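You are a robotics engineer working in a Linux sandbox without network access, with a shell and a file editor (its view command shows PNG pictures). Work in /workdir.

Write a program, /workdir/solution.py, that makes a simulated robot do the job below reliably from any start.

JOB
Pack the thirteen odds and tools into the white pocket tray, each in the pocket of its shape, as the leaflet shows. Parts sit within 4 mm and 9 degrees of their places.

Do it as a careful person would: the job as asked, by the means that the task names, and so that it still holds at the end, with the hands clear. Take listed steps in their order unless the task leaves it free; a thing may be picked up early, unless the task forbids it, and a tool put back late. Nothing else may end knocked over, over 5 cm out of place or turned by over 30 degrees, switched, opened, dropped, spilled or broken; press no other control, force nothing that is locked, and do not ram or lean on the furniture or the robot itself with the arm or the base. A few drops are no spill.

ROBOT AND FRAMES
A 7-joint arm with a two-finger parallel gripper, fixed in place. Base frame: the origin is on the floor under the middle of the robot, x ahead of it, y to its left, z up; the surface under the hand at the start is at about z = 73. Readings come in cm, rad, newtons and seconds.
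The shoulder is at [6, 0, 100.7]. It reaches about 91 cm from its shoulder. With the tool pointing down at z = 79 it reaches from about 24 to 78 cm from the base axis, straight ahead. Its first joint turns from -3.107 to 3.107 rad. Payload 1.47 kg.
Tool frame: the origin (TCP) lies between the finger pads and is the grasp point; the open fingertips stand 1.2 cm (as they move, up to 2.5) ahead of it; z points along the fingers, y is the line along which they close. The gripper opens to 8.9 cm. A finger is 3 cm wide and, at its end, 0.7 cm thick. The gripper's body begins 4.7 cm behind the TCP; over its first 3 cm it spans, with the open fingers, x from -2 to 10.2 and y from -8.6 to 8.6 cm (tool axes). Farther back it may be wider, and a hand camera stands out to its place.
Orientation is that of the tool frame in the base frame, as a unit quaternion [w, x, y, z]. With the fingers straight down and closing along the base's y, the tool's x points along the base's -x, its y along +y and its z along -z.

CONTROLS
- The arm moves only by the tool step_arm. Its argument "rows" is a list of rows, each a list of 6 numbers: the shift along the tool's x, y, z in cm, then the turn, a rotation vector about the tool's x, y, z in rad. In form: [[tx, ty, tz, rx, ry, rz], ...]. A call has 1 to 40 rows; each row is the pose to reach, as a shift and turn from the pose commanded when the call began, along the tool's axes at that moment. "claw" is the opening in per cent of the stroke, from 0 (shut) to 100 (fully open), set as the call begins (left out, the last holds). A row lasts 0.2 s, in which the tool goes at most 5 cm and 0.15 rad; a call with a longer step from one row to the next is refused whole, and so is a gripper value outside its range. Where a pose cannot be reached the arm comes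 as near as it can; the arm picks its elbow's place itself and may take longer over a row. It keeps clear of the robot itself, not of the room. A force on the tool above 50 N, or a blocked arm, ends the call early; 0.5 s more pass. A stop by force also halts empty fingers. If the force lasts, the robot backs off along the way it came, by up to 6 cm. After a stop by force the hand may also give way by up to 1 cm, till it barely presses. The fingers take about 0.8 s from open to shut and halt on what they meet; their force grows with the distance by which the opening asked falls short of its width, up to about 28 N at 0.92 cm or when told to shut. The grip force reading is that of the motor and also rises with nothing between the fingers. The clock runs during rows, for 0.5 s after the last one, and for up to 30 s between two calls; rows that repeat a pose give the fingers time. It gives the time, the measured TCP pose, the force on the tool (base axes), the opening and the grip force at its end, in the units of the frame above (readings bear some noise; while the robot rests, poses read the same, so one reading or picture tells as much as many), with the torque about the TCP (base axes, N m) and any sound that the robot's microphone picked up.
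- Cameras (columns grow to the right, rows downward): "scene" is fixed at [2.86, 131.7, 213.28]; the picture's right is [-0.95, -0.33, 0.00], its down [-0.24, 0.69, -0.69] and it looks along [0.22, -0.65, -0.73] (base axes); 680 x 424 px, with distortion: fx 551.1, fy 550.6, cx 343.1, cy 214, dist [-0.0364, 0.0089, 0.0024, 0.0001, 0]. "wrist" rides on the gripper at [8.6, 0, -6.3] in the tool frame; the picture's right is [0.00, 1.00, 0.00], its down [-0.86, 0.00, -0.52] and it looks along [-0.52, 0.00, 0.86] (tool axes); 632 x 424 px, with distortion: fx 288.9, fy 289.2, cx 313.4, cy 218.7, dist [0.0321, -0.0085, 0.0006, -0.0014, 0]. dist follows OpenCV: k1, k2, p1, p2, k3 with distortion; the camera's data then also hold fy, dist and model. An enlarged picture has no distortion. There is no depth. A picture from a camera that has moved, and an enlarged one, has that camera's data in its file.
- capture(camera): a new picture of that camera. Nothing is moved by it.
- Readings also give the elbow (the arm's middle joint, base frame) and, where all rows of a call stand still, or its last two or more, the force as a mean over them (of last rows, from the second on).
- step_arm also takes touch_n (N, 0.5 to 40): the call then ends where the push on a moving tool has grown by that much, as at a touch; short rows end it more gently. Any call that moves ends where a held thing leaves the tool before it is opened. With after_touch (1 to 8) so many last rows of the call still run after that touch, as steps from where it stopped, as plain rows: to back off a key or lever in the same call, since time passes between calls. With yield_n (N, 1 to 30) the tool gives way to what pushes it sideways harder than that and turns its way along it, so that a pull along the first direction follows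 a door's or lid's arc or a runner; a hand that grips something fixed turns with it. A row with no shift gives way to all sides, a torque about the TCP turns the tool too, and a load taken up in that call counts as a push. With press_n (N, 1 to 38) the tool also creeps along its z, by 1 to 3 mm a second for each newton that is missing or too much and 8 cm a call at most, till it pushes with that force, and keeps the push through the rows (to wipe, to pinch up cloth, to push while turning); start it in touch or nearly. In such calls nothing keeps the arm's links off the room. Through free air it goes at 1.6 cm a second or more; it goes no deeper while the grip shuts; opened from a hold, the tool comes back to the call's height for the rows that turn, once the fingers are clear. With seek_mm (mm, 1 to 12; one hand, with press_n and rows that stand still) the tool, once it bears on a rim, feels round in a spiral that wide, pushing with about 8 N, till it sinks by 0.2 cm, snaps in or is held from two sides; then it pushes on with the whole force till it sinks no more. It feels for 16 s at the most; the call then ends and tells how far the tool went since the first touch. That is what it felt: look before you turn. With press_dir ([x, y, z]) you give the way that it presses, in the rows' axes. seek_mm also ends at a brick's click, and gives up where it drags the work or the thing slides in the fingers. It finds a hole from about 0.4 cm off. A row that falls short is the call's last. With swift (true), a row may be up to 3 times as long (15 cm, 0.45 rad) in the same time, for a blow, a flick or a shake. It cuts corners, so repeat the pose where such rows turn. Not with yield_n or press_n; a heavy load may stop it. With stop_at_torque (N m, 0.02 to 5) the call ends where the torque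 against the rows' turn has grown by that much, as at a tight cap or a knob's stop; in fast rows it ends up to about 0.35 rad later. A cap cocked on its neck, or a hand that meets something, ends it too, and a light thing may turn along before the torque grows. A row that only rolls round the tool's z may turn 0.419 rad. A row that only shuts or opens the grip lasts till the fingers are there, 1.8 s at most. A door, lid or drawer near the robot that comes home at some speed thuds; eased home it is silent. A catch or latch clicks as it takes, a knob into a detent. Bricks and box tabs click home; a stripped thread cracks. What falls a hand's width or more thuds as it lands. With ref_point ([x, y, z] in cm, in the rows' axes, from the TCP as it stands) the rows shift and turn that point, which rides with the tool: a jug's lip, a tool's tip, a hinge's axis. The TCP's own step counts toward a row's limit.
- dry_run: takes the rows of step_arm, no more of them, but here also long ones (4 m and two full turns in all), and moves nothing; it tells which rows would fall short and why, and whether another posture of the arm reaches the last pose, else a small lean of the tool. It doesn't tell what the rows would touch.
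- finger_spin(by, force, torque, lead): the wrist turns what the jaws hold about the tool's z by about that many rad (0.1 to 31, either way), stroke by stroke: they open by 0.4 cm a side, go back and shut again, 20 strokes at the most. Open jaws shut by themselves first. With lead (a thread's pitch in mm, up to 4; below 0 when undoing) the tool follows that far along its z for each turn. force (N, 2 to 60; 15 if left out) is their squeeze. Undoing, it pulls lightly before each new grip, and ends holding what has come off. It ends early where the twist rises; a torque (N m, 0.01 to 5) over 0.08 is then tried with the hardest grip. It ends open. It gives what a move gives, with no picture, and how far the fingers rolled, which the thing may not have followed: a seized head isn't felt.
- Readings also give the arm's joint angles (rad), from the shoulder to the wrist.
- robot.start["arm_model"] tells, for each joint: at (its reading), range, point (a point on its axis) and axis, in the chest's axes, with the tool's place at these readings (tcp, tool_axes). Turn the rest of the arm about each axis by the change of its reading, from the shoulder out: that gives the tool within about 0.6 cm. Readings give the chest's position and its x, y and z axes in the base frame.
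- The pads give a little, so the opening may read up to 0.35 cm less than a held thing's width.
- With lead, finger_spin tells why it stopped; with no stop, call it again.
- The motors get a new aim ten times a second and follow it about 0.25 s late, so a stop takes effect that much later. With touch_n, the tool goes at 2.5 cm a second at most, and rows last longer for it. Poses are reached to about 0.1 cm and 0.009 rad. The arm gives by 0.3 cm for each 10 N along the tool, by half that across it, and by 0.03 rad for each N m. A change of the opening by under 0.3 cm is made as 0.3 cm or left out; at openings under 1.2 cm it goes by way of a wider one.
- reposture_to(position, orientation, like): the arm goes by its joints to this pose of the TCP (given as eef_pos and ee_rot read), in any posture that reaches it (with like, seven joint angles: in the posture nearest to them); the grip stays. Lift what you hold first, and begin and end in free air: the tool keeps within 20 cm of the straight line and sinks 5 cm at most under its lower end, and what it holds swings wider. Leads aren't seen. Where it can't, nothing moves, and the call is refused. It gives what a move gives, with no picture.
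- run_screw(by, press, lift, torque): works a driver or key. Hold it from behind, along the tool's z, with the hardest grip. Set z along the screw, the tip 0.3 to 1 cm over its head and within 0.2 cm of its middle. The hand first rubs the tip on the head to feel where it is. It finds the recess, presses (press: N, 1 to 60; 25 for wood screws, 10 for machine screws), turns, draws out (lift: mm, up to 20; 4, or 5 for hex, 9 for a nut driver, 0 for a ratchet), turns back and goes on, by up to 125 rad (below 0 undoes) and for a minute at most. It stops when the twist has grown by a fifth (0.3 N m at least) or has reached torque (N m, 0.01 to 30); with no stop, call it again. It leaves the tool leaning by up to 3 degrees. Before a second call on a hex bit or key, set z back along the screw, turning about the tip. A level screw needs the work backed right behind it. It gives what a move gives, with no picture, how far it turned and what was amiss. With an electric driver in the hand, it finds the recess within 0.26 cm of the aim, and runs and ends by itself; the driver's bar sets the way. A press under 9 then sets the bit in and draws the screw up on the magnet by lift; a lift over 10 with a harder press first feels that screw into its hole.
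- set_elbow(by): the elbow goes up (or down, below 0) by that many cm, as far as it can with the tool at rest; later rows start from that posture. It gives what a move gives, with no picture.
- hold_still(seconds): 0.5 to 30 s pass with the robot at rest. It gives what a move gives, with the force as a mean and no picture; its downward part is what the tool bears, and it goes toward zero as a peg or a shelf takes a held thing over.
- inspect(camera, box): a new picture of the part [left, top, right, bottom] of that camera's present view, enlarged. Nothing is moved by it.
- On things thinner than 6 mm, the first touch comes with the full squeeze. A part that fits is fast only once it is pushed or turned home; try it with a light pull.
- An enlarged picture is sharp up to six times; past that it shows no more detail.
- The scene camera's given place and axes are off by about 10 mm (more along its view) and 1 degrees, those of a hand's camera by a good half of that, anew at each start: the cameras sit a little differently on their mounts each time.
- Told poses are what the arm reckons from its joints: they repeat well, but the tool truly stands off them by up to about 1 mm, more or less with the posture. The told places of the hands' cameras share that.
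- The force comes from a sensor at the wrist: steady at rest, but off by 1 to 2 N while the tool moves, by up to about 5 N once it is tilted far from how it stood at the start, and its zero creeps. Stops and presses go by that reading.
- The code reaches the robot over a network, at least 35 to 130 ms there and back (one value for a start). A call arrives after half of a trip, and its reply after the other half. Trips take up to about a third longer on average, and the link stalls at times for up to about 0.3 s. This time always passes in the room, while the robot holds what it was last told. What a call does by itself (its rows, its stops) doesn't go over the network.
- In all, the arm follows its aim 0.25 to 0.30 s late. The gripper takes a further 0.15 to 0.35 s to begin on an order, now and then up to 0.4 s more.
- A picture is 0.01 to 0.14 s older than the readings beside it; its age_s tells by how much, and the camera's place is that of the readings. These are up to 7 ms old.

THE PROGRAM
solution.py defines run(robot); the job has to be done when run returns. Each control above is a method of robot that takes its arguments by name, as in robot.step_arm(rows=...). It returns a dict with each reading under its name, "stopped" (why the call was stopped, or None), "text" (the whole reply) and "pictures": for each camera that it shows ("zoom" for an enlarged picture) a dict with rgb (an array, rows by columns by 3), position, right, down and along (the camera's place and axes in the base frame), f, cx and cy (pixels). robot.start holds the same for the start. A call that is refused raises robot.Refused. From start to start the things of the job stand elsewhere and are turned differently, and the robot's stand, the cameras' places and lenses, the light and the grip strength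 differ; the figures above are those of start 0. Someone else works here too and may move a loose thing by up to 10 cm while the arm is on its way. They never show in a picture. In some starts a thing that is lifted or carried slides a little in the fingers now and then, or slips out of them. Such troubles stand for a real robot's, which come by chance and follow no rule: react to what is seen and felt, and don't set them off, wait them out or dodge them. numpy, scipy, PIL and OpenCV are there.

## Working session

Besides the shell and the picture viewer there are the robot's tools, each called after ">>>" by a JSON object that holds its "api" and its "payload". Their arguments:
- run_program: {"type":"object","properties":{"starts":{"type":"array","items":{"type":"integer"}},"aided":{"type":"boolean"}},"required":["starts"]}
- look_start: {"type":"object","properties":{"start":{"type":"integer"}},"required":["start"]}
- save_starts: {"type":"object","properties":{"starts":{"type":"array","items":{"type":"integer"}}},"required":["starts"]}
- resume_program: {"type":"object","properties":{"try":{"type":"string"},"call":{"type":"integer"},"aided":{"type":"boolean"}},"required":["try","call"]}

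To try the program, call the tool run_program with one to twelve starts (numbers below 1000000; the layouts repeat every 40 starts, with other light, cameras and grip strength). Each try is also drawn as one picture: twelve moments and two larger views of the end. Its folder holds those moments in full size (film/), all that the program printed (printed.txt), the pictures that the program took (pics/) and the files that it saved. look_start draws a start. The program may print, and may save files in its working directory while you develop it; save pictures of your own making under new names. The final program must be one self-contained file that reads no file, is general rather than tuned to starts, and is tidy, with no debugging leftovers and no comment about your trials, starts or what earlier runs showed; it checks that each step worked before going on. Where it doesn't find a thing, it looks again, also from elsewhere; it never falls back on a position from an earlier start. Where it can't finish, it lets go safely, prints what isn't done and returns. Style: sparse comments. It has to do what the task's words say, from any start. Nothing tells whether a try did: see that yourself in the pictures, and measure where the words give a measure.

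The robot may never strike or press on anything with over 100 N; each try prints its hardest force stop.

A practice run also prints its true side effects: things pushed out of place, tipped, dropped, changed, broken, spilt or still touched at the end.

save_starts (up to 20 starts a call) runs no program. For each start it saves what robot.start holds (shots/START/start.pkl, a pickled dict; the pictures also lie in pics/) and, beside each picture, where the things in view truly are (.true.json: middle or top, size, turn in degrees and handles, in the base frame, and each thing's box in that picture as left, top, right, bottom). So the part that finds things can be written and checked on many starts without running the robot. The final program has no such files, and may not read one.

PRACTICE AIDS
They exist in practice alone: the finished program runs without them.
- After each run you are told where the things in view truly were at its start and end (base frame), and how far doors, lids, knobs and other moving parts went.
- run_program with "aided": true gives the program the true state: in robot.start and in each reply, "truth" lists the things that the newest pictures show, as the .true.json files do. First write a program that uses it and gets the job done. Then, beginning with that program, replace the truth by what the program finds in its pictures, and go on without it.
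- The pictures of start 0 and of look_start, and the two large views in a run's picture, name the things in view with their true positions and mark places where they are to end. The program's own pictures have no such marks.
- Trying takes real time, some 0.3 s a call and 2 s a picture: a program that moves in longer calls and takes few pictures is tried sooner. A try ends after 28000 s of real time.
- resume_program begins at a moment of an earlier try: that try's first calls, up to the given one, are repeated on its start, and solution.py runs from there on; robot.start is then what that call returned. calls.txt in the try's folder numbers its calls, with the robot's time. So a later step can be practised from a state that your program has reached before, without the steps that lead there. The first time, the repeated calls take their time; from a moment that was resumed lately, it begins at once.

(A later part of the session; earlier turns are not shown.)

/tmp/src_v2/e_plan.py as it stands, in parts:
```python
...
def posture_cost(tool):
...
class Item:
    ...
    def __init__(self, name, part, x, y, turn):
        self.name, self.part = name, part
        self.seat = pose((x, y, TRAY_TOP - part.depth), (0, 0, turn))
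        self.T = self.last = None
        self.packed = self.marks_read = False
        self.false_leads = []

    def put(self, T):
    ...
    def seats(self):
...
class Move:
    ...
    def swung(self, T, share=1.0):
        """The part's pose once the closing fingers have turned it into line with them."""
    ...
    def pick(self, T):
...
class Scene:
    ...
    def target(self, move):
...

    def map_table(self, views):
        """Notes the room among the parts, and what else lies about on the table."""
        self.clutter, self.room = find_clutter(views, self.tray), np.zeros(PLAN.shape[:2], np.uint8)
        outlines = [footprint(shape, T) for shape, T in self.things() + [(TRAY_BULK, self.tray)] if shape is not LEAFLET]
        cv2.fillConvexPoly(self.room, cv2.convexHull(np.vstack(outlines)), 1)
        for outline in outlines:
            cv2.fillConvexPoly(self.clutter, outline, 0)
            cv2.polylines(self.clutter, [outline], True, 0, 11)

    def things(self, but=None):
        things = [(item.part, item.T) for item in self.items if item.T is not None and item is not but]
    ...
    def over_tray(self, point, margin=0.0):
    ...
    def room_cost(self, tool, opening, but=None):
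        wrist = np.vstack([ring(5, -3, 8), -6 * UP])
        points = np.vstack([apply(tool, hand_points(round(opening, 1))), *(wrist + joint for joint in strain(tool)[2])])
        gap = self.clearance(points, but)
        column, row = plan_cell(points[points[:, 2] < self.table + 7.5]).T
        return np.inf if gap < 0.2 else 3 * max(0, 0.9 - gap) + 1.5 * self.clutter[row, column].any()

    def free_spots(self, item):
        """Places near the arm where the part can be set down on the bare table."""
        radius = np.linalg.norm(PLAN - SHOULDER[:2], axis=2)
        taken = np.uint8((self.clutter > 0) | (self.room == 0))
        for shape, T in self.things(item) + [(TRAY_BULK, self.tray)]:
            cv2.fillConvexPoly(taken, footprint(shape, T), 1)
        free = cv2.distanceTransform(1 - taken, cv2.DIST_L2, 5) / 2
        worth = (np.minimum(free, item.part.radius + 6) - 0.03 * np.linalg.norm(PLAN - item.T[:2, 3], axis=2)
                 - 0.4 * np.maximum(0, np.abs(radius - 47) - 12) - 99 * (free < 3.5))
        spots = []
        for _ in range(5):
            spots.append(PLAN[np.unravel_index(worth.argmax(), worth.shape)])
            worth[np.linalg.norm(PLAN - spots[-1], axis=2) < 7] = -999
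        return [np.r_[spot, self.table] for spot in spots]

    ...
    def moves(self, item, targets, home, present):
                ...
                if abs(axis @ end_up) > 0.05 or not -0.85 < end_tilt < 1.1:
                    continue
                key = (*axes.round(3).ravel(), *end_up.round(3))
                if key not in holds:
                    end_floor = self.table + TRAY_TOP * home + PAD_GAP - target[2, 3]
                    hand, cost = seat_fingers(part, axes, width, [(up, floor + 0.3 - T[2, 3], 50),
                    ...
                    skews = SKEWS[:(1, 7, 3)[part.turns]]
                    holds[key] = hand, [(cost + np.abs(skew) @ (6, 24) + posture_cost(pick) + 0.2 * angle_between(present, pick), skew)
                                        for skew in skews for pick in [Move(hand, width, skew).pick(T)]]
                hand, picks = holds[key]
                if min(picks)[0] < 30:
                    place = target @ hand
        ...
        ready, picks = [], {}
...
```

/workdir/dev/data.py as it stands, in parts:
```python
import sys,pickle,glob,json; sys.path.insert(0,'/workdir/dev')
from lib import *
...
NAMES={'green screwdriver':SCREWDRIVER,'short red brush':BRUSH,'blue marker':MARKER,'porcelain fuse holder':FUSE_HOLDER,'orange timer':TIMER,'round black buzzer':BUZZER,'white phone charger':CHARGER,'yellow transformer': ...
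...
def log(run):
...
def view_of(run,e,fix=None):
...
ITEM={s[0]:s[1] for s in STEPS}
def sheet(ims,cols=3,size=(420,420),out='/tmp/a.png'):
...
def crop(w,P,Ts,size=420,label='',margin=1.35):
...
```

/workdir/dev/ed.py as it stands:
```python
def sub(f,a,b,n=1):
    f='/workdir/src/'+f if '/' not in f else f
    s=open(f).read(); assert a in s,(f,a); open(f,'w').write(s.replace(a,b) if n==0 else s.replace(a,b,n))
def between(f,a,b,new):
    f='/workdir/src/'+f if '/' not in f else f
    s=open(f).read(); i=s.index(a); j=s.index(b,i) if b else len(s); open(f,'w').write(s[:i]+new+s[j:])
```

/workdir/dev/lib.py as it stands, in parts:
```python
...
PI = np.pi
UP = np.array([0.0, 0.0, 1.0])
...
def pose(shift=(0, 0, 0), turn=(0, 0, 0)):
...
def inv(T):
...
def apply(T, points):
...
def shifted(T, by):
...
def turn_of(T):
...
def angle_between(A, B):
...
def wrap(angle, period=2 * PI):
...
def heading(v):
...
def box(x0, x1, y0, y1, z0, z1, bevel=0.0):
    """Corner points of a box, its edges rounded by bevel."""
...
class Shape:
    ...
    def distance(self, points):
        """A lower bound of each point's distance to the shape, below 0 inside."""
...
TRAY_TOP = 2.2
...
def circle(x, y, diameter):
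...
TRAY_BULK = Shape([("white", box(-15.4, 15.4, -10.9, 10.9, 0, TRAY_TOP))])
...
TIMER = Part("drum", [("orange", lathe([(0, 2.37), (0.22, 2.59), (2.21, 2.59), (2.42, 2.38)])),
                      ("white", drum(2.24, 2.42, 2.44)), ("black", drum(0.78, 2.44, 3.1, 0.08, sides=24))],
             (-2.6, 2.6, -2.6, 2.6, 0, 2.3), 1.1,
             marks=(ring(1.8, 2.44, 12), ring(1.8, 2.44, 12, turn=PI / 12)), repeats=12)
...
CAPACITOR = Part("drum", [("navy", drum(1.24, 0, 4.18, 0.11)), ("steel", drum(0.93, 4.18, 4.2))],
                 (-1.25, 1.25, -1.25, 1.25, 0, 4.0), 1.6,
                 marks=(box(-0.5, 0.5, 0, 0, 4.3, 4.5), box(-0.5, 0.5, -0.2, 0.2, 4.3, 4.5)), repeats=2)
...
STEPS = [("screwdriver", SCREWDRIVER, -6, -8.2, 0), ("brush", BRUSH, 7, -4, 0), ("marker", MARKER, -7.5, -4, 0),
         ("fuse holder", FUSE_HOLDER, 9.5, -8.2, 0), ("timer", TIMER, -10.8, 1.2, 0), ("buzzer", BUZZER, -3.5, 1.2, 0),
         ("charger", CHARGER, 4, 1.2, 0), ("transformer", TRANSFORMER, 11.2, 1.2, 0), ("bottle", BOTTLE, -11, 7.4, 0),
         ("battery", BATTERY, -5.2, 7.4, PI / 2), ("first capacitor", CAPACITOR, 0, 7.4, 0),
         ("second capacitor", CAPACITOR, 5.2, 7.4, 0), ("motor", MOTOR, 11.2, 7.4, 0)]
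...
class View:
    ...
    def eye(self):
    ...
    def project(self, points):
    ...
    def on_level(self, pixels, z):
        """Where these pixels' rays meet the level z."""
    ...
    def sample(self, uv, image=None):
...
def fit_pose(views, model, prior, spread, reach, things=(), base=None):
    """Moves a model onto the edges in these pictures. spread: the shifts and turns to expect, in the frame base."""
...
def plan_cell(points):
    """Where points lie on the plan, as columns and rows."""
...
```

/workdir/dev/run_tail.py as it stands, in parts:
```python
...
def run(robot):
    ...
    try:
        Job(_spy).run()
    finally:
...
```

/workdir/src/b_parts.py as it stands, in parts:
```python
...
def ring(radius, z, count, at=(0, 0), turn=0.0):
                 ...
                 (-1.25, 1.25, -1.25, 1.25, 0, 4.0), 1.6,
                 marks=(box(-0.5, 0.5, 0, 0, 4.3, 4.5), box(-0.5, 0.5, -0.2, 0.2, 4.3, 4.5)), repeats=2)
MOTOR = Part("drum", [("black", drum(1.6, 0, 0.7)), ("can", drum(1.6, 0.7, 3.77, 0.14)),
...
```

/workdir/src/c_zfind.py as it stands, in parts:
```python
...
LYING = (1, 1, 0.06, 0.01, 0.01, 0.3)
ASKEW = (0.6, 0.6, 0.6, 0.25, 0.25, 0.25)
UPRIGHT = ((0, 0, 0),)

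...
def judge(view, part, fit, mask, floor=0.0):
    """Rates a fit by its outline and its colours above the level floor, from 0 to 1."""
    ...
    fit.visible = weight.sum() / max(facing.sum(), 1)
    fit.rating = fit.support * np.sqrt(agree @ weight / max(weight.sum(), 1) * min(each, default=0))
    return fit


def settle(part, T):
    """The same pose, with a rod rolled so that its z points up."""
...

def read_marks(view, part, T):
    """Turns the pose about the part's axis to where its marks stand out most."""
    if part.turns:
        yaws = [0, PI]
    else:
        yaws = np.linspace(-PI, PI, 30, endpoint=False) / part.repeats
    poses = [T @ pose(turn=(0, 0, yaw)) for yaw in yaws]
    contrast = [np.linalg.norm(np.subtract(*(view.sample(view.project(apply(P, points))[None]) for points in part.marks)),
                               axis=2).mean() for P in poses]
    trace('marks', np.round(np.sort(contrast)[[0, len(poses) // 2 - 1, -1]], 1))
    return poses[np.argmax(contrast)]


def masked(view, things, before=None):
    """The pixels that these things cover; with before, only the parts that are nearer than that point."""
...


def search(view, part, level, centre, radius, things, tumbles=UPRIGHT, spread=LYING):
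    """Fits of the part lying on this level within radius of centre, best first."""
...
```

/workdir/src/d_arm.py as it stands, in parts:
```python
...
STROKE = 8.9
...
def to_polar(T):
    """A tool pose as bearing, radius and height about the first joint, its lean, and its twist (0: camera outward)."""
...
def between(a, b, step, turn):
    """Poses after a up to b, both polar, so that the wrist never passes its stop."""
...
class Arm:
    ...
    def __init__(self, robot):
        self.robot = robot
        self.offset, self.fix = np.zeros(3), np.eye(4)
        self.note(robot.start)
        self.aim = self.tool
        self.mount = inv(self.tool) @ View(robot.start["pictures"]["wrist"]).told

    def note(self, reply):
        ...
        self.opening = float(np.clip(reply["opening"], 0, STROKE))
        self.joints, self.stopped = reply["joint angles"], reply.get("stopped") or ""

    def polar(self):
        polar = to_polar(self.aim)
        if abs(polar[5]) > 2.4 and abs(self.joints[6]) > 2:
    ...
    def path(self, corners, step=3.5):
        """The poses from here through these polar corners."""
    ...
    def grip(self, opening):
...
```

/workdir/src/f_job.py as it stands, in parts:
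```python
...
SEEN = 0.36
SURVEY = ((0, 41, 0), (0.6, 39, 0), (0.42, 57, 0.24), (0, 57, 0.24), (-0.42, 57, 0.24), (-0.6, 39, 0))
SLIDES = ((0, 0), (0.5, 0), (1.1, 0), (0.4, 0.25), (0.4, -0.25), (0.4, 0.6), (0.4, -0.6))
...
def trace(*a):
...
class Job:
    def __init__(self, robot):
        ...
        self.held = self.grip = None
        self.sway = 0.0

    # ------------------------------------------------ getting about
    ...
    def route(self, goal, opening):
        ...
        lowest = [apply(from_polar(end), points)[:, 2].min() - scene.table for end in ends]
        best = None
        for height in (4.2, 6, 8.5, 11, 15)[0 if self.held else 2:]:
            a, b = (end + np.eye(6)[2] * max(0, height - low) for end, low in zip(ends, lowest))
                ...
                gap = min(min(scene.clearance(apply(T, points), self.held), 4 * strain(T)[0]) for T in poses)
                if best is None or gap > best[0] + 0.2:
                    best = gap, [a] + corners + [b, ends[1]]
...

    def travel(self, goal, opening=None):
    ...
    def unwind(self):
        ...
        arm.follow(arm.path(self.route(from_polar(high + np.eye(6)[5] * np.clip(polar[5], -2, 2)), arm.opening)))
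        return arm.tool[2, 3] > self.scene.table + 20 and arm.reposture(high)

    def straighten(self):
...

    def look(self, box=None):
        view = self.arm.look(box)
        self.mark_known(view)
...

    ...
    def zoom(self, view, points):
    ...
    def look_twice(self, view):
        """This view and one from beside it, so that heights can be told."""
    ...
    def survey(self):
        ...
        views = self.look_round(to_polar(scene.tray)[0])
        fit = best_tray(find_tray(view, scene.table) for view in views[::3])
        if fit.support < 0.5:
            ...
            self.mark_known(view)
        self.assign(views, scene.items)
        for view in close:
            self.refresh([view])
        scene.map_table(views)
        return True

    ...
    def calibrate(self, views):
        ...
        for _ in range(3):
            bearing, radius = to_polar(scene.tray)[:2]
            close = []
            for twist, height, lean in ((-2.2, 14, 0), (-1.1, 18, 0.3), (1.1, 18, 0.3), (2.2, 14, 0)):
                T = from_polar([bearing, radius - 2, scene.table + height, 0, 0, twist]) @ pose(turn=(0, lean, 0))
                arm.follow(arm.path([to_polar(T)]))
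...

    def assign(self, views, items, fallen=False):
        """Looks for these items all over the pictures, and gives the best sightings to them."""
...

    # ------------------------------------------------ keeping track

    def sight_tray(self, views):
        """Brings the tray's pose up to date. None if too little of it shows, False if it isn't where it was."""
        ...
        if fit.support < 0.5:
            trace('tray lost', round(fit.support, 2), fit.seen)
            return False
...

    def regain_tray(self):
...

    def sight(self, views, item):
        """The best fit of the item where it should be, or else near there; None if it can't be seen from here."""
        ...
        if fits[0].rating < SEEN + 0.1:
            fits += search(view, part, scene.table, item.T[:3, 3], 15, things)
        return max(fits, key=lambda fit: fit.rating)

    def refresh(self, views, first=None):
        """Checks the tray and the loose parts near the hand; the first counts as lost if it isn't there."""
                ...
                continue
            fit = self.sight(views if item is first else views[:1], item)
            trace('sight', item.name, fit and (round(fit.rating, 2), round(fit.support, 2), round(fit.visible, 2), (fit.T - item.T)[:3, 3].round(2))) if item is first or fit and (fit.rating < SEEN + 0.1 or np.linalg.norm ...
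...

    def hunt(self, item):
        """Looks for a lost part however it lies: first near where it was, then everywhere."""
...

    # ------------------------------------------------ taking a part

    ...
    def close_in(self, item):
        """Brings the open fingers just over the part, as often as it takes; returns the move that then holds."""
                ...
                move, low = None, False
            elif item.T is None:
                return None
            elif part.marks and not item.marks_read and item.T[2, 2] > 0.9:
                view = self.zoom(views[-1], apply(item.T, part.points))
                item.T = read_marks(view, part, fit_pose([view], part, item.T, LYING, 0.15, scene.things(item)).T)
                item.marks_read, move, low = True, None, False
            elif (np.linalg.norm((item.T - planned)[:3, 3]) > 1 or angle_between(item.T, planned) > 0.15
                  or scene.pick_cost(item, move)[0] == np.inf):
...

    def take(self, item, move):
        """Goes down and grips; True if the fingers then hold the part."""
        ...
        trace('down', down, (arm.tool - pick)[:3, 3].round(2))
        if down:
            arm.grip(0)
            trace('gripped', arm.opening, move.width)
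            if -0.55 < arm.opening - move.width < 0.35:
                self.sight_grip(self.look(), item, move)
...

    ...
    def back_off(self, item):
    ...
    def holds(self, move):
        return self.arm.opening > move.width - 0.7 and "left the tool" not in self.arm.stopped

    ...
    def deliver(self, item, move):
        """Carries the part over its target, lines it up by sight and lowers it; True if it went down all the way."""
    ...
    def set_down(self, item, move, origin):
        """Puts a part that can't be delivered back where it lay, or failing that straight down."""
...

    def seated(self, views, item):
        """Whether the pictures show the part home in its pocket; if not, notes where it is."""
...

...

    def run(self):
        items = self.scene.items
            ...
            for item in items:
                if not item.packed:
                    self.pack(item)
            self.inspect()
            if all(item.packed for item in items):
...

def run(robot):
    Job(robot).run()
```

View /tmp/a.png

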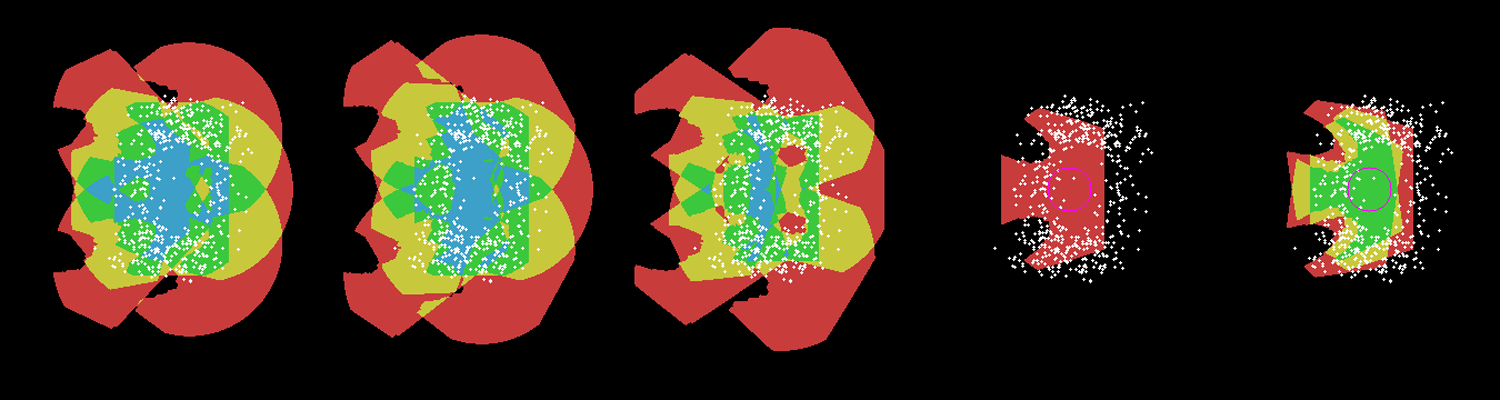

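```bash
cd /workdir && cat > /tmp/e5.py <<'EOF'
import sys; sys.path.insert(0,'/workdir/dev')
from ed import *
f='d_arm.py'
sub(f,'''        self.offset, self.fix = np.zeros(3), np.eye(4)
''','''        self.offset, self.fix = np.zeros(3), np.eye(4)
        self.slipped_at = None
''')
sub(f,'''reply.get("stopped") or ""
''','''reply.get("stopped") or ""
        if "left the tool" in self.stopped:
            self.slipped_at = self.tool
''')
f='c_zfind.py'
sub(f,'UPRIGHT = ((0','SEATED = (0.1, 0.1, 0.05, 0.005, 0.005, 0.03)\nUPRIGHT = ((0')
sub(f,'''def read_marks(''','''def read_marks(''')
sub(f,'''    fit.rating = fit.support * np.sqrt(agree @ weight / max(weight.sum(), 1) * min(each, default=0))
''','''    fit.rating = fit.support * np.sqrt(agree @ weight / max(weight.sum(), 1) * min(each, default=0))
    fit.rating *= 1 if fit.T[2, 2] > 0.7 else 0.9
''')
f='e_plan.py'
sub(f,'self.false_leads = []','self.false_leads, self.failed_picks = [], []')
sub(f,'''                    holds[key] = hand, [(cost + np.abs(skew) @ (6, 24) + posture_cost(pick) + 0.2 * angle_between(present, pick), skew)
''','''                    holds[key] = hand, [(cost + np.abs(skew) @ (6, 24) + posture_cost(pick) + 0.2 * angle_between(present, pick)
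                                         + 1.5 * sum(angle_between(failed, pick) < 0.2 for failed in item.failed_picks), skew)
''')
sub(f,'''    def map_table(''','''    def seat(self, item):
        return min((self.tray @ seat for seat in item.seats()), key=lambda T: angle_between(T, item.T))

    def is_home(self, item):
        part, T, seat = item.part, item.T, self.seat(item)
        off = apply(T, part.middle) - apply(seat, part.middle)
        lift = off[2] + np.abs(T[2, :2]) @ part.high[:2]
        return np.hypot(*off[:2]) < 0.35 and lift < 0.65 * part.depth and angle_between(T, seat) < 0.2

    def map_table(''')
between(f,'''        column, row = plan_cell(points[points''','    def free_spots(','''        return np.inf if gap < 0.2 else 3 * max(0, 0.9 - gap) + 1.5 * self.cluttered(points)

    def cluttered(self, points):
        column, row = plan_cell(points[points[:, 2] < self.table + 7.7]).T
        return self.clutter[row, column].any()

''')
sub(f,'''            cv2.polylines(self.clutter, [outline], True, 0, 11)
''','''            cv2.polylines(self.clutter, [outline], True, 0, 11)
        self.clutter = cv2.dilate(self.clutter, np.ones((5, 5), np.uint8))
''')
f='f_job.py'
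between(f,'SURVEY = ','SLIDES','''SURVEY = ((0, 41, 0), (0.35, 38, -0.4), (0.9, 42, -0.3), (0.5, 55, 0.15),
          (0, 57, 0.24), (-0.5, 55, 0.15), (-0.9, 42, -0.3), (-0.35, 38, -0.4))
''')
sub(f,'views[::3])','views[::4])')
sub(f,'''        best = None
        for height in (4.2, 6, 8.5, 11, 15)[0 if self.held else 2:]:''','''        keep_low = self.held and all(item.T is not None for item in scene.items)
        best = None
        for height in (4.2, 6, 8.5, 11, 15)[0 if keep_low else 2:]:''')
sub(f,'''                if best is None or gap''','''                if any(scene.cluttered(apply(T, points)) for T in poses):
                    gap = min(gap, 0)
                if best is None or gap''')
sub(f,'''    def look(self, box=None):
        view = self.arm.look(box)''','''    def station_over(self, T, height, aside=0, back=0):
        bearing, radius = to_polar(T)[:2]
        near = np.clip(radius, 34 + back, 60)
        return self.station(bearing + aside / near, near - back, max(-0.55, (radius - near) / 45 - 0.28), height)

    def look(self, box=None):
        view = self.arm.look(box)''')
sub(f,'''        self.assign(views, scene.items)
        for view in close:
            self.refresh([view])
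        scene.map_table(views)
''','''        parts = dict.fromkeys(item.part for item in scene.items)
        self.assign([lead for part in parts for view in views for lead in self.scan(view, part)], scene.items)
        for view in close:
            self.refresh([view])
        for item in scene.items:
            if item.T is None:
                self.hunt(item, fallen=False)
        scene.map_table(views)
''')
between(f,'    def assign(','    # ------------------------------------------------ keeping track','''    def scan(self, view, part, fallen=False):
        """Looks for the part all over the picture; gives leads as (rating, part, pose)."""
        scene, tumbles = self.scene, UPRIGHT + part.tumbles() * fallen
        centre = view.on_level([view.centre], scene.table)[0]
        fits = search(view, part, scene.table, centre, 42, scene.things() + [(TRAY_BULK, scene.tray)], tumbles)
        if fallen:
            fits += [fit for fit in search(view, part, scene.table + TRAY_TOP, scene.tray[:3, 3], 19, scene.things(),
                                           tumbles, ASKEW) if scene.over_tray(apply(fit.T, part.middle), 2)]
        return [(fit.rating * min(1, fit.visible + 0.2), part, fit.T) for fit in fits]

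    def assign(self, leads, items, least=SEEN):
        """Gives the best leads to those of the items that are lost."""
        scene = self.scene
        for rating, part, T in sorted(leads, key=lambda lead: -lead[0]):
            middle = apply(T, part.middle)
            item = next((item for item in items if item.part is part and item.T is None), None)
            if (item and rating > least and np.linalg.norm(middle - scene.tray[:3, 3]) < 62
                    and all(np.linalg.norm(middle - lead) > 1.5 for lead in item.false_leads)
                    and all(shape.distance(apply(inv(P), middle[None]))[0] > 0.6 for shape, P in scene.things())):
                item.put(T)
                trace('found', item.name, round(rating, 2), middle.round(1), T[2, :3].round(1))

''')
sub(f,'''        bearing, radius = to_polar(scene.tray)[:2]
        for turn, back in ((0, 2), (0.25, 8), (-0.25, 8)):
            self.travel(self.station(bearing + turn, min(radius, 58) - back, -0.2, 24))
''','''        for aside, back in ((0, 0), (12, 6), (-12, 6)):
            self.travel(self.station_over(scene.tray, 24, aside, back))
''')
sub(f,'    def sight(self, views, item):','    def sight(self, views, item, thorough):')
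sub(f,'item.T[:3, 3], 15, things)','item.T[:3, 3], 15, things, UPRIGHT + part.tumbles() * thorough)')
sub(f,'self.sight(views if item is first else views[:1], item)','self.sight(views if item is first else views[:1], item, item is first)')
between(f,'    def hunt(','    # ------------------------------------------------ taking a part','''    def hunt(self, item, fallen=True):
        """Looks for a lost part, first near where it was, then everywhere; in the end a faint lead will do."""
        scene, leads = self.scene, []
        item.packed = item.marks_read = False
        self.hunts += 1
        bearing = to_polar(scene.tray)[0] + 0.12 * (self.hunts % 3 - 1)
        stations = [self.station_over(T, 25, aside, back) for T in (item.last, scene.tray) if fallen and T is not None
                    for aside, back in ((0, 0), (7, 8), (-7, 8))]
        for station in stations + [self.station(bearing + turn, radius, lean, 29) for turn, radius, lean in SURVEY]:
            self.travel(station, STROKE)
            view = self.look()
            if self.sight_tray([view]) is False:
                self.regain_tray()
            leads += self.scan(view, item.part, fallen)
            self.assign(leads, [item], SEEN + 0.1)
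            if item.T is not None:
                return True
        self.assign(leads, [item], 0.2)
        if item.T is None:
            item.false_leads.clear()
        return item.T is not None

''')
sub(f,'        self.sway = 0.0\n','        self.sway = self.hunts = 0\n')
sub(f,'''            elif item.T is None:
                return None
''','''            elif item.T is None or len(views) > 1 and self.accept(item, views[-1]):
                return None
''')
sub(f,'''                view = self.zoom(views[-1], apply(item.T, part.points))
                item.T = read_marks(view, part, fit_pose([view], part, item.T, LYING, 0.15, scene.things(item)).T)
                item.marks_read, move, low = True, None, False
''','''                self.look_closely(item, views[-1])
                move, low = None, False
''')
sub(f,'''    def hunt(''','''    def look_closely(self, item, view):
        """Reads from an enlarged picture which way round the part stands."""
        part, scene = item.part, self.scene
        view = self.zoom(view, apply(item.T, part.points))
        fit = fit_pose([view], part, item.T, LYING, 0.15, scene.things(item) + [(TRAY_BULK, scene.tray)])
        item.T, item.marks_read = read_marks(view, part, fit.T), True

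    def hunt(''')
sub(f,'''        if down:
            arm.grip(0)
''','''        if down:
            arm.slipped_at = None
            arm.grip(0)
''')
sub(f,'and "left the tool" not in self.arm.stopped','and self.arm.slipped_at is None')
between(f,'    def seated(','    def run(self):','''    def accept(self, item, view):
        """Counts the part as packed if it lies in its pocket, the right way round."""
        scene = self.scene
        if scene.is_home(item) and item.part.marks and not item.marks_read:
            self.look_closely(item, view)
        item.packed = scene.is_home(item)
        if item.packed:
            item.T = item.last = scene.seat(item)
        return item.packed

    def seated(self, views, item):
        """Whether the pictures show the part home in its pocket; if not, notes where it is."""
        scene, part = self.scene, item.part
        seat, things = scene.seat(item), scene.things(item) + [(TRAY_BULK, scene.tray)]

        def rated(prior, spread, reach):
            fit = fit_pose(views, part, prior, spread, reach, things)
            return max(judge(view, part, fit, masked(view, things, apply(fit.T, part.middle)), scene.table + TRAY_TOP).rating
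                       for view in views), settle(part, fit.T)

        rating, T = rated(seat, SEATED, 0.25)
        trace('seated', item.name, round(rating, 2), (T - seat)[:3, 3].round(2))
        for lift in (0, 0.5, 1) if rating < 0.7 else ():
            other = rated(shifted(seat, lift * part.depth * UP), ASKEW, 0.5)
            if other[0] > max(rating + 0.1, 0.48):
                rating, T = other
                trace('  askew', round(rating, 2), (T - seat)[:3, 3].round(2), turn_of(inv(seat) @ T).round(2))
        item.T = item.last = T
        if rating > 0.4:
            return self.accept(item, views[-1])
        item.T, item.packed = None, False
        return False

    def check(self, item):
        views = self.look_twice(self.look())
        if self.sight_tray(views) is False and self.regain_tray():
            views = self.look_twice(self.look())
        return self.seated(views, item)

    def carry(self, item, move):
        """Takes the part to its target, lets go, and sees what became of it."""
        arm, origin = self.arm, move.swung(item.T)
        delivered = self.deliver(item, move)
        if not delivered and self.holds(move):
            item.failed_picks.append(origin @ move.hand)
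            self.set_down(item, move, origin)
        slipped = not self.holds(move)
        self.held = None
        if slipped:
            trace('slipped', item.name)
            item.T = item.last = (arm.tool if arm.slipped_at is None else arm.slipped_at) @ self.grip
        arm.grip(move.width + 1.0)
        self.back_off(item)
        if move.home and (delivered or np.linalg.norm((item.T - self.scene.target(move))[:2, 3]) < 2):
            self.check(item)
        elif slipped:
            item.T = None

    def pack(self, item):
        vain_hunts = 0
        for _ in range(12):
            if item.packed or vain_hunts == 2:
                return
            self.straighten()
            if item.T is None and not self.hunt(item):
                vain_hunts += 1
            elif move := self.close_in(item):
                if self.take(item, move):
                    self.carry(item, move)
                else:
                    item.failed_picks.append(move.pick(item.T))

    def inspect(self):
        """Looks over the packed tray once more."""
        self.straighten()
        for _ in range(2):
            views = []
            for aside in (-6, 6):
                self.travel(self.station_over(self.scene.tray, 18, aside), STROKE)
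                views.append(self.look())
            if self.sight_tray(views) or not self.regain_tray():
                break
        for item in self.scene.items:
            if item.packed:
                self.seated(views, item)

''')
sub(f,'''                if not item.packed:
                    self.pack(item)
''','''                self.pack(item)
''')
sub('/workdir/dev/run_tail.py',"def run(robot):","def hooks(job):\n    pass\n\n\n#HOOKS\ndef run(robot):")
sub('/workdir/dev/run_tail.py',"        Job(_spy).run()","        job = Job(_spy)\n        hooks(job)\n        job.run()")
EOF
python /tmp/e5.py && ./build.sh dev && python -c "import solution" && cat > dev/judge.py <<'EOF'
"""verdict per run from the last truth seen + trace summary (aided runs)"""
import sys; sys.path.insert(0,'/workdir/dev')
from data import *
for r in sys.argv[1:]:
    tr=open(f'/workdir/runs/{r}/trace.txt').read().split('\n')
    order=[]
    for l in tr:
        w=l.split()
        if len(w)>2 and w[1]=='move':
            nm=' '.join(w[2:4]) if w[2] in('fuse','first','second') else w[2]
            if not order or order[-1]!=nm: order.append(nm)
    cnt=lambda k:sum(k in l for l in tr)
    print(r,'order ok' if order==[s[0] for s in STEPS] else order,{k:cnt(k) for k in('slipped',' slid ','lowered','askew','no room',' dry ','tray lost','reposture','down False') if cnt(k)},open(f'/workdir/runs/{r}/printed.txt').read().strip()[-200:].replace('\n',' | '))
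EOF
```

```text
(no output)
```

>>> {"api": "run_program", "payload": {"starts": [2,5,6,15], "aided": true}}

```text
start 2: the program ran to its end; ended at 461 s after 365 calls; force stops 0; side effects: none; picture: runs/013_start2/film.png
truly, at the start (base frame, cm): white pocket tray middle [45.5, -16.4, 74.1], turned -90.0 degrees; green screwdriver middle [53.9, 18.2, 74.2], turned 18.0 degrees; short red brush middle [35.6, -46.0, 73.9], turned -86.0 degrees; blue marker middle [36.4, 21.7, 74.0], turned 47.0 degrees; porcelain fuse holder middle [60.6, -36.5, 74.2], turned -115.0 degrees; orange timer middle [69.8, -52.6, 74.5], turned -72.0 degrees; round black buzzer middle [63.0, -15.6, 74.0], turned 78.0 degrees; white phone charger middle [28.2, -1.7, 74.4], turned 14.0 degrees; yellow transformer middle [45.0, -39.3, 74.8], turned 138.0 degrees; dark red scent bottle middle [32.8, 10.4, 76.4], turned -173.0 degrees; teal block battery middle [52.6, 9.1, 75.4], turned 2.0 degrees; tall blue capacitor middle [27.1, 20.2, 75.1], turned -71.0 degrees; tall blue capacitor middle [30.5, -20.7, 75.1], turned -121.0 degrees; round silver motor middle [26.6, -15.3, 75.6], turned -102.0 degrees; peg tin middle [52.5, -69.0, 75.0], turned -90.0 degrees
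truly, at the end (base frame, cm): white pocket tray middle [45.5, -16.4, 74.1], turned -90.0 degrees; green screwdriver middle [37.2, -10.3, 75.1], turned -91.0 degrees; short red brush middle [41.5, -23.6, 75.3], turned -90.0 degrees; blue marker middle [41.4, -8.9, 75.3], turned -90.0 degrees; porcelain fuse holder middle [37.4, -25.9, 75.2], turned -90.0 degrees; orange timer middle [46.7, -5.6, 75.6], turned 13.0 degrees; round black buzzer middle [46.8, -12.9, 75.2], turned 63.0 degrees; white phone charger middle [46.8, -20.4, 75.4], turned -90.0 degrees; yellow transformer middle [46.7, -27.6, 75.7], turned -90.0 degrees; dark red scent bottle middle [52.9, -5.4, 77.0], turned -89.0 degrees; teal block battery middle [52.9, -11.2, 76.0], turned 0.0 degrees; tall blue capacitor middle [53.0, -21.6, 75.7], turned -78.0 degrees; tall blue capacitor middle [53.0, -16.4, 75.7], turned -85.0 degrees; round silver motor middle [52.9, -27.7, 76.2], turned -118.0 degrees; leaflet middle [80.1, -20.8, 86.3], turned -85.0 degrees
cpu 37 calls 365

start 5: the program ran to its end; ended at 504 s after 373 calls; force stops 0; side effects: none; picture: runs/013_start5/film.png
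truly, at the start (base frame, cm): white pocket tray middle [52.1, 26.1, 74.1], turned -48.0 degrees; green screwdriver middle [19.1, 46.2, 74.2], turned -139.0 degrees; short red brush middle [73.3, -8.6, 73.9], turned 55.0 degrees; blue marker middle [21.9, 35.7, 74.0], turned 120.0 degrees; porcelain fuse holder middle [71.2, -2.6, 74.2], turned -139.0 degrees; orange timer middle [68.5, 11.6, 74.5], turned 78.0 degrees; round black buzzer middle [84.1, 16.9, 74.0], turned 144.0 degrees; white phone charger middle [35.1, 44.7, 74.4], turned 78.0 degrees; yellow transformer middle [57.9, 0.7, 74.8], turned 55.0 degrees; dark red scent bottle middle [43.7, 48.2, 76.4], turned -48.0 degrees; teal block battery middle [34.7, 56.3, 75.4], turned -140.0 degrees; tall blue capacitor middle [88.7, 6.6, 75.1], turned 179.0 degrees; round silver motor middle [39.4, 12.2, 75.6], turned -66.0 degrees
truly, at the end (base frame, cm): white pocket tray middle [52.1, 26.1, 74.1], turned -48.0 degrees; green screwdriver middle [41.9, 25.2, 75.1], turned -48.0 degrees; short red brush middle [53.9, 18.2, 75.3], turned -48.0 degrees; blue marker middle [44.1, 29.0, 75.3], turned -48.0 degrees; porcelain fuse holder middle [52.4, 13.6, 75.2], turned 133.0 degrees; orange timer middle [45.8, 34.9, 75.6], turned 68.0 degrees; round black buzzer middle [50.6, 29.5, 75.2], turned 142.0 degrees; white phone charger middle [55.6, 24.0, 75.4], turned -48.0 degrees; yellow transformer middle [60.6, 18.6, 75.7], turned 133.0 degrees; dark red scent bottle middle [50.2, 39.3, 77.0], turned -48.0 degrees; teal block battery middle [54.2, 34.9, 76.0], turned 42.0 degrees; tall blue capacitor middle [61.2, 27.3, 75.7], turned 128.0 degrees; tall blue capacitor middle [57.6, 31.1, 75.7], turned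 -34.0 degrees; round silver motor middle [65.2, 22.8, 76.2], turned -60.0 degrees; leaflet middle [85.4, 40.8, 86.3], turned -50.0 degrees; stub aerial middle [13.8, 52.0, 76.5], turned -45.0 degrees
cpu 37 calls 373

start 6: the program ran to its end; ended at 488 s after 371 calls; force stops 0; side effects: none; picture: runs/013_start6/film.png
truly, at the start (base frame, cm): white pocket tray middle [34.9, 38.1, 74.1], turned -48.0 degrees; green screwdriver middle [10.5, 61.8, 74.2], turned -146.0 degrees; short red brush middle [69.9, 34.5, 73.9], turned 180.0 degrees; blue marker middle [46.2, 53.9, 74.0], turned 118.0 degrees; porcelain fuse holder middle [69.3, 20.6, 74.2], turned 40.0 degrees; orange timer middle [84.2, 38.4, 74.5], turned 121.0 degrees; round black buzzer middle [49.7, 15.3, 74.0], turned -69.0 degrees; white phone charger middle [50.2, 61.9, 74.4], turned 73.0 degrees; yellow transformer middle [56.4, 41.8, 74.8], turned 152.0 degrees; dark red scent bottle middle [54.6, 54.4, 76.4], turned -23.0 degrees; teal block battery middle [15.2, 54.2, 75.4], turned 37.0 degrees; tall blue capacitor middle [33.5, 63.6, 75.1], turned 94.0 degrees; tall blue capacitor middle [63.1, 13.4, 75.1], turned -29.0 degrees; round silver motor middle [8.2, 50.7, 75.6], turned -138.0 degrees
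truly, at the end (base frame, cm): white pocket tray middle [34.9, 38.1, 74.1], turned -48.0 degrees; green screwdriver middle [24.7, 37.1, 75.1], turned -49.0 degrees; short red brush middle [36.5, 30.3, 75.3], turned -48.0 degrees; blue marker middle [26.9, 40.9, 75.3], turned -48.0 degrees; porcelain fuse holder middle [35.2, 25.6, 75.2], turned 131.0 degrees; orange timer middle [28.5, 47.0, 75.6], turned -93.0 degrees; round black buzzer middle [33.4, 41.6, 75.2], turned -89.0 degrees; white phone charger middle [38.5, 36.0, 75.4], turned -48.0 degrees; yellow transformer middle [43.2, 30.6, 75.7], turned 132.0 degrees; dark red scent bottle middle [33.1, 51.3, 77.0], turned -48.0 degrees; teal block battery middle [36.9, 47.0, 76.0], turned 42.0 degrees; tall blue capacitor middle [40.3, 43.1, 75.7], turned 136.0 degrees; tall blue capacitor middle [43.8, 39.2, 75.7], turned -42.0 degrees; round silver motor middle [47.8, 34.8, 76.2], turned -140.0 degrees; stub aerial middle [3.2, 69.6, 76.5], turned -45.0 degrees
cpu 37 calls 371

start 15: the program ran to its end; ended at 483 s after 372 calls; force stops 0; side effects: none; picture: runs/013_start15/film.png
truly, at the start (base frame, cm): white pocket tray middle [43.5, 42.1, 74.1], turned -45.0 degrees; green screwdriver middle [24.7, 66.4, 74.2], turned -142.0 degrees; short red brush middle [70.3, 27.5, 73.9], turned 126.0 degrees; blue marker middle [27.3, 35.6, 74.0], turned 140.0 degrees; porcelain fuse holder middle [59.0, 14.4, 74.2], turned -5.0 degrees; orange timer middle [44.2, 16.9, 74.5], turned 26.0 degrees; round black buzzer middle [77.6, 42.7, 74.0], turned -17.0 degrees; white phone charger middle [12.4, 48.1, 74.4], turned -139.0 degrees; yellow transformer middle [54.8, 20.7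, 74.8], turned -142.0 degrees; dark red scent bottle middle [65.4, 37.6, 76.4], turned 59.0 degrees; teal block battery middle [11.3, 68.3, 75.4], turned 110.0 degrees; tall blue capacitor middle [22.5, 51.0, 75.1], turned 32.0 degrees; tall blue capacitor middle [60.8, 33.1, 75.1], turned -150.0 degrees; round silver motor middle [16.2, 54.2, 75.6], turned -37.0 degrees
truly, at the end (base frame, cm): white pocket tray middle [43.5, 42.1, 74.1], turned -45.0 degrees; green screwdriver middle [33.6, 40.6, 75.1], turned -45.0 degrees; short red brush middle [45.7, 34.2, 75.3], turned -45.0 degrees; blue marker middle [35.4, 44.6, 75.3], turned -45.0 degrees; porcelain fuse holder middle [44.5, 29.6, 75.2], turned -45.0 degrees; orange timer middle [36.8, 50.6, 75.6], turned 15.0 degrees; round black buzzer middle [42.0, 45.5, 75.2], turned -21.0 degrees; white phone charger middle [47.3, 40.1, 75.4], turned -45.0 degrees; yellow transformer middle [52.3, 35.0, 75.7], turned 135.0 degrees; dark red scent bottle middle [41.0, 55.1, 77.0], turned 135.0 degrees; teal block battery middle [45.2, 51.0, 76.0], turned 45.0 degrees; tall blue capacitor middle [48.9, 47.4, 75.7], turned 148.0 degrees; tall blue capacitor middle [52.5, 43.8, 75.7], turned 145.0 degrees; round silver motor middle [56.7, 39.5, 76.2], turned -42.0 degrees; leaflet middle [59.4, 69.9, 86.3], turned -38.0 degrees
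cpu 37 calls 372
```

```bash
cd /workdir; python dev/judge.py 013_start2 013_start5 013_start6 013_start15; for s in 2 5 6 15; do echo == $s; grep "found\|marks\|askew\|slid\|short\|dry" runs/013_start$s/trace.txt | cut -c1-110 | awk '{ if ($2=="found") printf "%s:%s ", $3, ($4+0>0?$4:$5); else if ($2=="marks") printf "[%s %s %s %s] ", $3,$4,$5,$6; else print "\n" $0}'; echo; done
```

```text
013_start2 order ok {'lowered': 13, 'askew': 1} cpu 37 calls 365
013_start5 order ok {' slid ': 1, 'lowered': 14, 'askew': 1} cpu 37 calls 373
013_start6 order ok {'lowered': 14} cpu 37 calls 371
013_start15 order ok {'lowered': 14, 'reposture': 1} cpu 37 calls 372
== 2
buzzer:0.92 transformer:0.89 fuse:0.89 charger:0.88 first:0.83 marker:0.83 battery:0.82 second:0.82 screwdriver:0.82 bottle:0.8 brush:0.76 timer:0.7 motor:0.63 [[ 3.2 5.8 278.7]] [[196.7 196.7 288.6] ] [[48.3 48.3 92.4] ] [[ 1.8 3.2 195.9]] [[ 1.4 4.5 160.5]] 
365   askew 0.71 [0.05 0.21 0.11] [0.05 0.02 0.02]

== 5
buzzer:0.9 fuse:0.89 charger:0.88 bottle:0.86 transformer:0.85 marker:0.84 first:0.83 second:0.79 brush:0.78 timer:0.67 battery:0.61 motor:0.61 screwdriver:0.53 
64   slid 0.75 [-0.03 -0.   -0.18] [-0.     0.016  0.001]
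[[ 4.7 5.8 192.7]] [[175.1 175.1 253.9] ] [[48.5 48.5 97.8] ] [[ 1.6 6.3 72.2]] [[ 3.1 9.6 103.3]] 
373   askew 0.66 [-0.14  0.31  0.14] [ 0.04  0.05 -0.03]

== 6
fuse:0.89 brush:0.88 bottle:0.86 charger:0.86 marker:0.84 transformer:0.81 first:0.81 second:0.79 buzzer:0.78 screwdriver:0.7 timer:0.68 battery:0.68 motor:0.65 [[ 6.5 8.3 293.] [[192. 192. 292.4] ] [[ 71.7 71.7 125.4]] [[ 2.2 4.8 113.5]] [[ 1.7 5.6 153.6]] 
== 15
charger:0.92 fuse:0.9 buzzer:0.89 transformer:0.87 marker:0.87 brush:0.85 first:0.85 bottle:0.84 screwdriver:0.84 second:0.84 timer:0.66 motor:0.63 battery:0.53 [[ 4.2 6.6 216.9]] [[196.5 196.5 288. ]] [[ 70.1 70.1 116.1]] [[ 4.5 36.6 123.] [[ 5.3 42.8 118.7]] 
```

View /workdir/runs/013_start2/film.png

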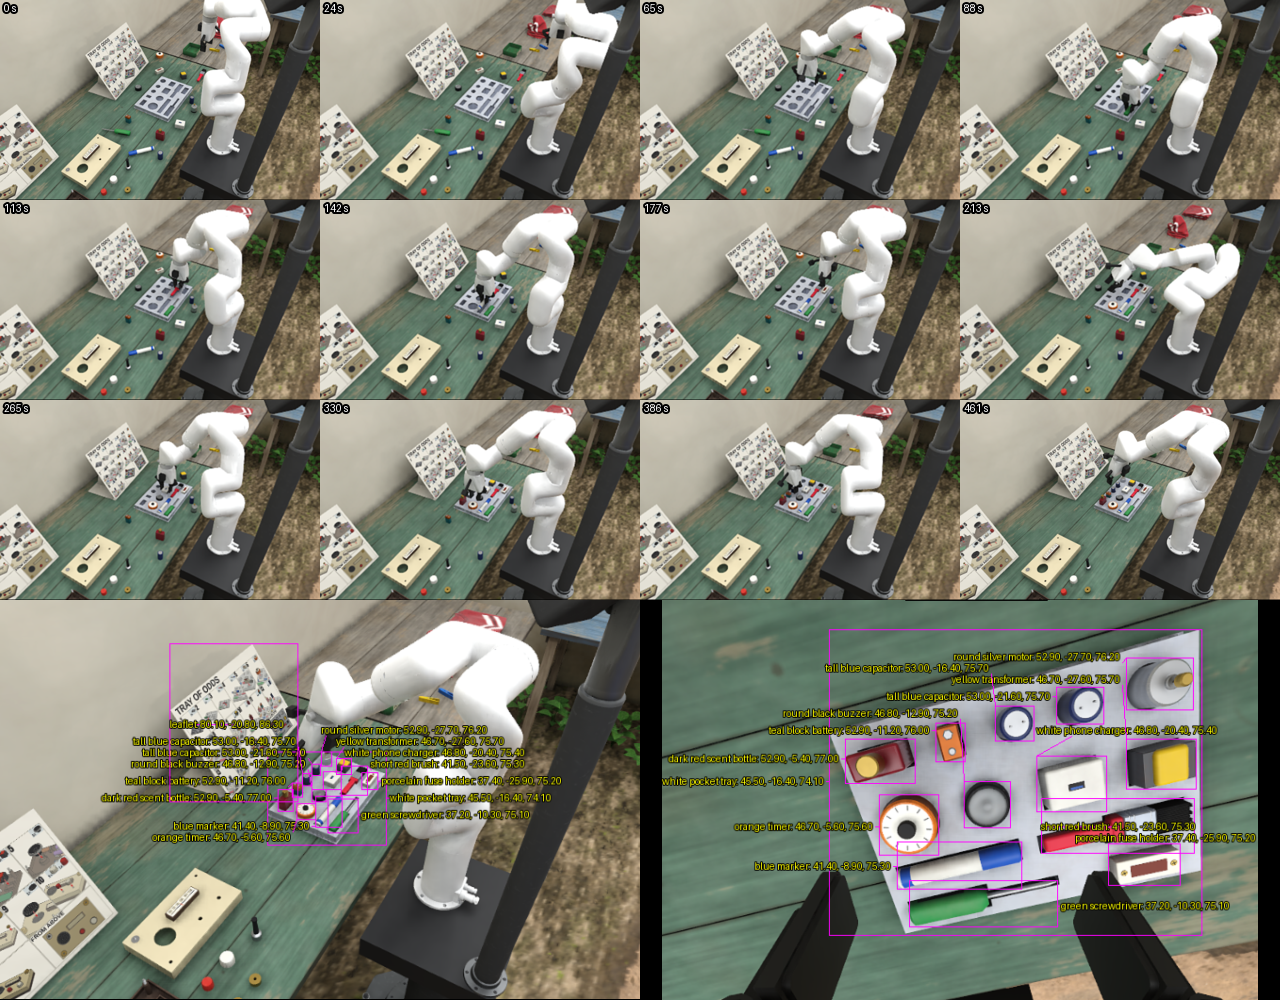

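```bash
cd /workdir && cp solution.py /tmp/sol_013.py && cat > dev/t_marks.py <<'EOF'
import sys; sys.path.insert(0,'/workdir/dev')
from data import *
import lib
lib.trace=lambda *a:0
ims=[];cases=[]
for r in sys.argv[1:]:
    L=log(r);name=None
    for i,e in enumerate(L):
        for st in e.get('steps',()):
            if st[0]=='refresh' and st[1][1:] and st[1][1]: name=st[1][1];T=st[3]['items'][name][0];tr=e['out']['truth']
        if e['call']=='inspect':
            P=ITEM[name];w=view_of(r,e)
            t=min([t for t in tr if NAMES.get(t['name']) is P],key=lambda t:np.linalg.norm(t['centre']-T[:3,3]))
            F=fit_pose([w],P,T,LYING,.15).T;M=read_marks(w,P,F)
            err=np.degrees(wrap(heading(M[:3,0])-np.radians(t['yaw']),2*PI/P.repeats))
            nxt=[x for x in L[i:] if any(s[0]=='sight_held' for s in x.get('steps',()))][0]
            g=[x for x in L[i:] if any(s[0]=='take' for s in x.get('steps',()))][0]
            t2=min([t for t in g['out']['truth'] if NAMES.get(t['name']) is P],key=lambda t:np.linalg.norm(t['centre']-T[:3,3]))
            cases.append((name,round(err),round(t2['yaw']-t['yaw'])))
            if P in(TIMER,CAPACITOR):
                Tt=pose(F[:3,3],(0,0,np.radians(t['yaw'])));im=crop(w,P,[F],250,f'{err:.0f}',1.0)
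                uv=w.project(apply(F,P.points)); c=(uv.min(0)+uv.max(0))/2; h=(uv.max(0)-uv.min(0)).max()/2; k=125/h
                for p in w.project(apply(Tt,P.marks[0])): cv2.circle(im,tuple(((p-c)*k+125).astype(int)),1,(255,0,0),-1)
                ims.append(im)
for n in('timer','capacitor','battery','charger'): print(n,[c[1:] for c in cases if n in c[0]])
sheet(ims[:18],6,(250,250))
EOF
python dev/t_marks.py 013_start2 013_start5 013_start6 013_start15 011_start1 011_start7
```

```text
timer [(15, 0), (1, 0), (15, 0), (-1, 0), (-15, 0), (0, 0)]
capacitor [(-8, 0), (-6, 0), (-12, 0), (-3, 0), (-5, 1), (-4, 0), (-8, 0), (-11, 0), (12, 0), (4, 0), (-12, 0), (6, -1)]
battery [(-1, 0), (0, -1), (0, 0), (0, 0), (0, -1), (0, 0)]
charger [(0, 0), (0, 0), (0, -1), (0, -1), (0, 0), (1, 0)]
```

View /tmp/a.png

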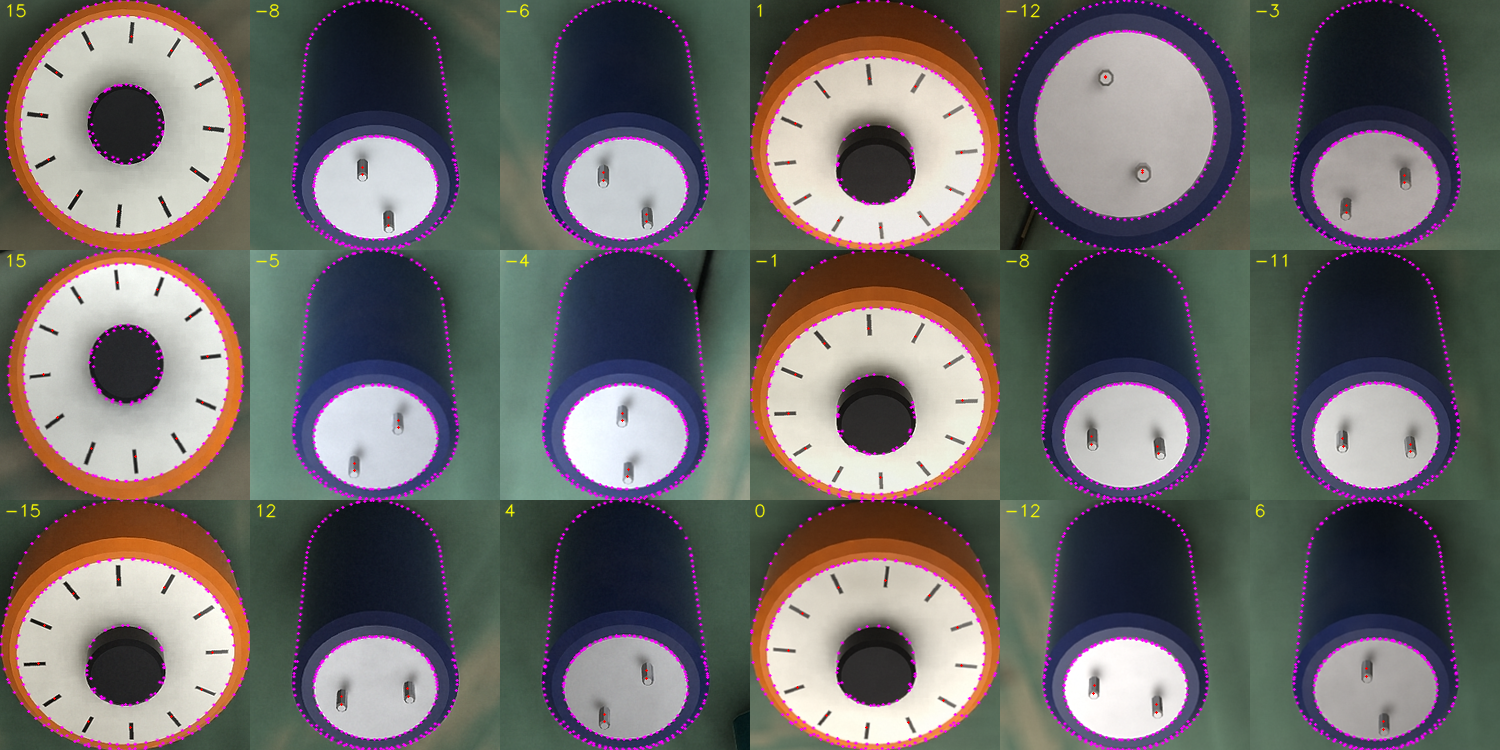

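```bash
cd /workdir && cat > /tmp/e6.py <<'EOF'
import sys; sys.path.insert(0,'/workdir/dev')
from ed import *
f='c_zfind.py'
between(f,'def read_marks(','def masked(','''def read_marks(view, part, T):
    """Turns the pose about the part's axis to where its marks stand out most."""
    def contrast(P):
        mark, beside = (view.sample(view.project(apply(P, points))[None]) for points in part.marks)
        return np.linalg.norm(beside - mark, axis=2).mean() if part.turns else (beside - mark).mean()

    yaws = [0, PI] if part.turns else np.linspace(-PI, PI, 60, endpoint=False) / part.repeats
    return max((T @ pose(turn=(0, 0, yaw)) for yaw in yaws), key=contrast)


''')
f='b_parts.py'
sub(f,"marks=(box(-0.5, 0.5, 0, 0, 4.3, 4.5), box(-0.5, 0.5, -0.2, 0.2, 4.3, 4.5)), repeats=2)",
"""marks=[np.vstack([ring(r, z, 8, (x, 0)) for x in (-0.5, 0.5) for z in (4.22, 4.3, 4.38)])
                        for r in (0.06, 0.28)], repeats=2)""")
EOF
python /tmp/e6.py && ./build.sh && python dev/t_marks.py 013_start2 013_start5 013_start6 013_start15 011_start1 011_start7 011_start0
```

```text
timer [(0, 0), (0, 0), (0, 0), (0, 0), (0, 0), (0, 0), (0, 0)]
capacitor [(1, 0), (0, 0), (0, 0), (0, 0), (1, 1), (-1, 0), (1, 0), (-2, 0), (-3, 0), (-2, 0), (0, 0), (0, -1), (-1, 0), (0, 0)]
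battery [(-1, 0), (0, -1), (0, 0), (0, 0), (0, -1), (0, 0), (0, -1)]
charger [(0, 0), (0, 0), (0, -1), (0, -1), (0, 0), (1, 0), (0, 0)]
```

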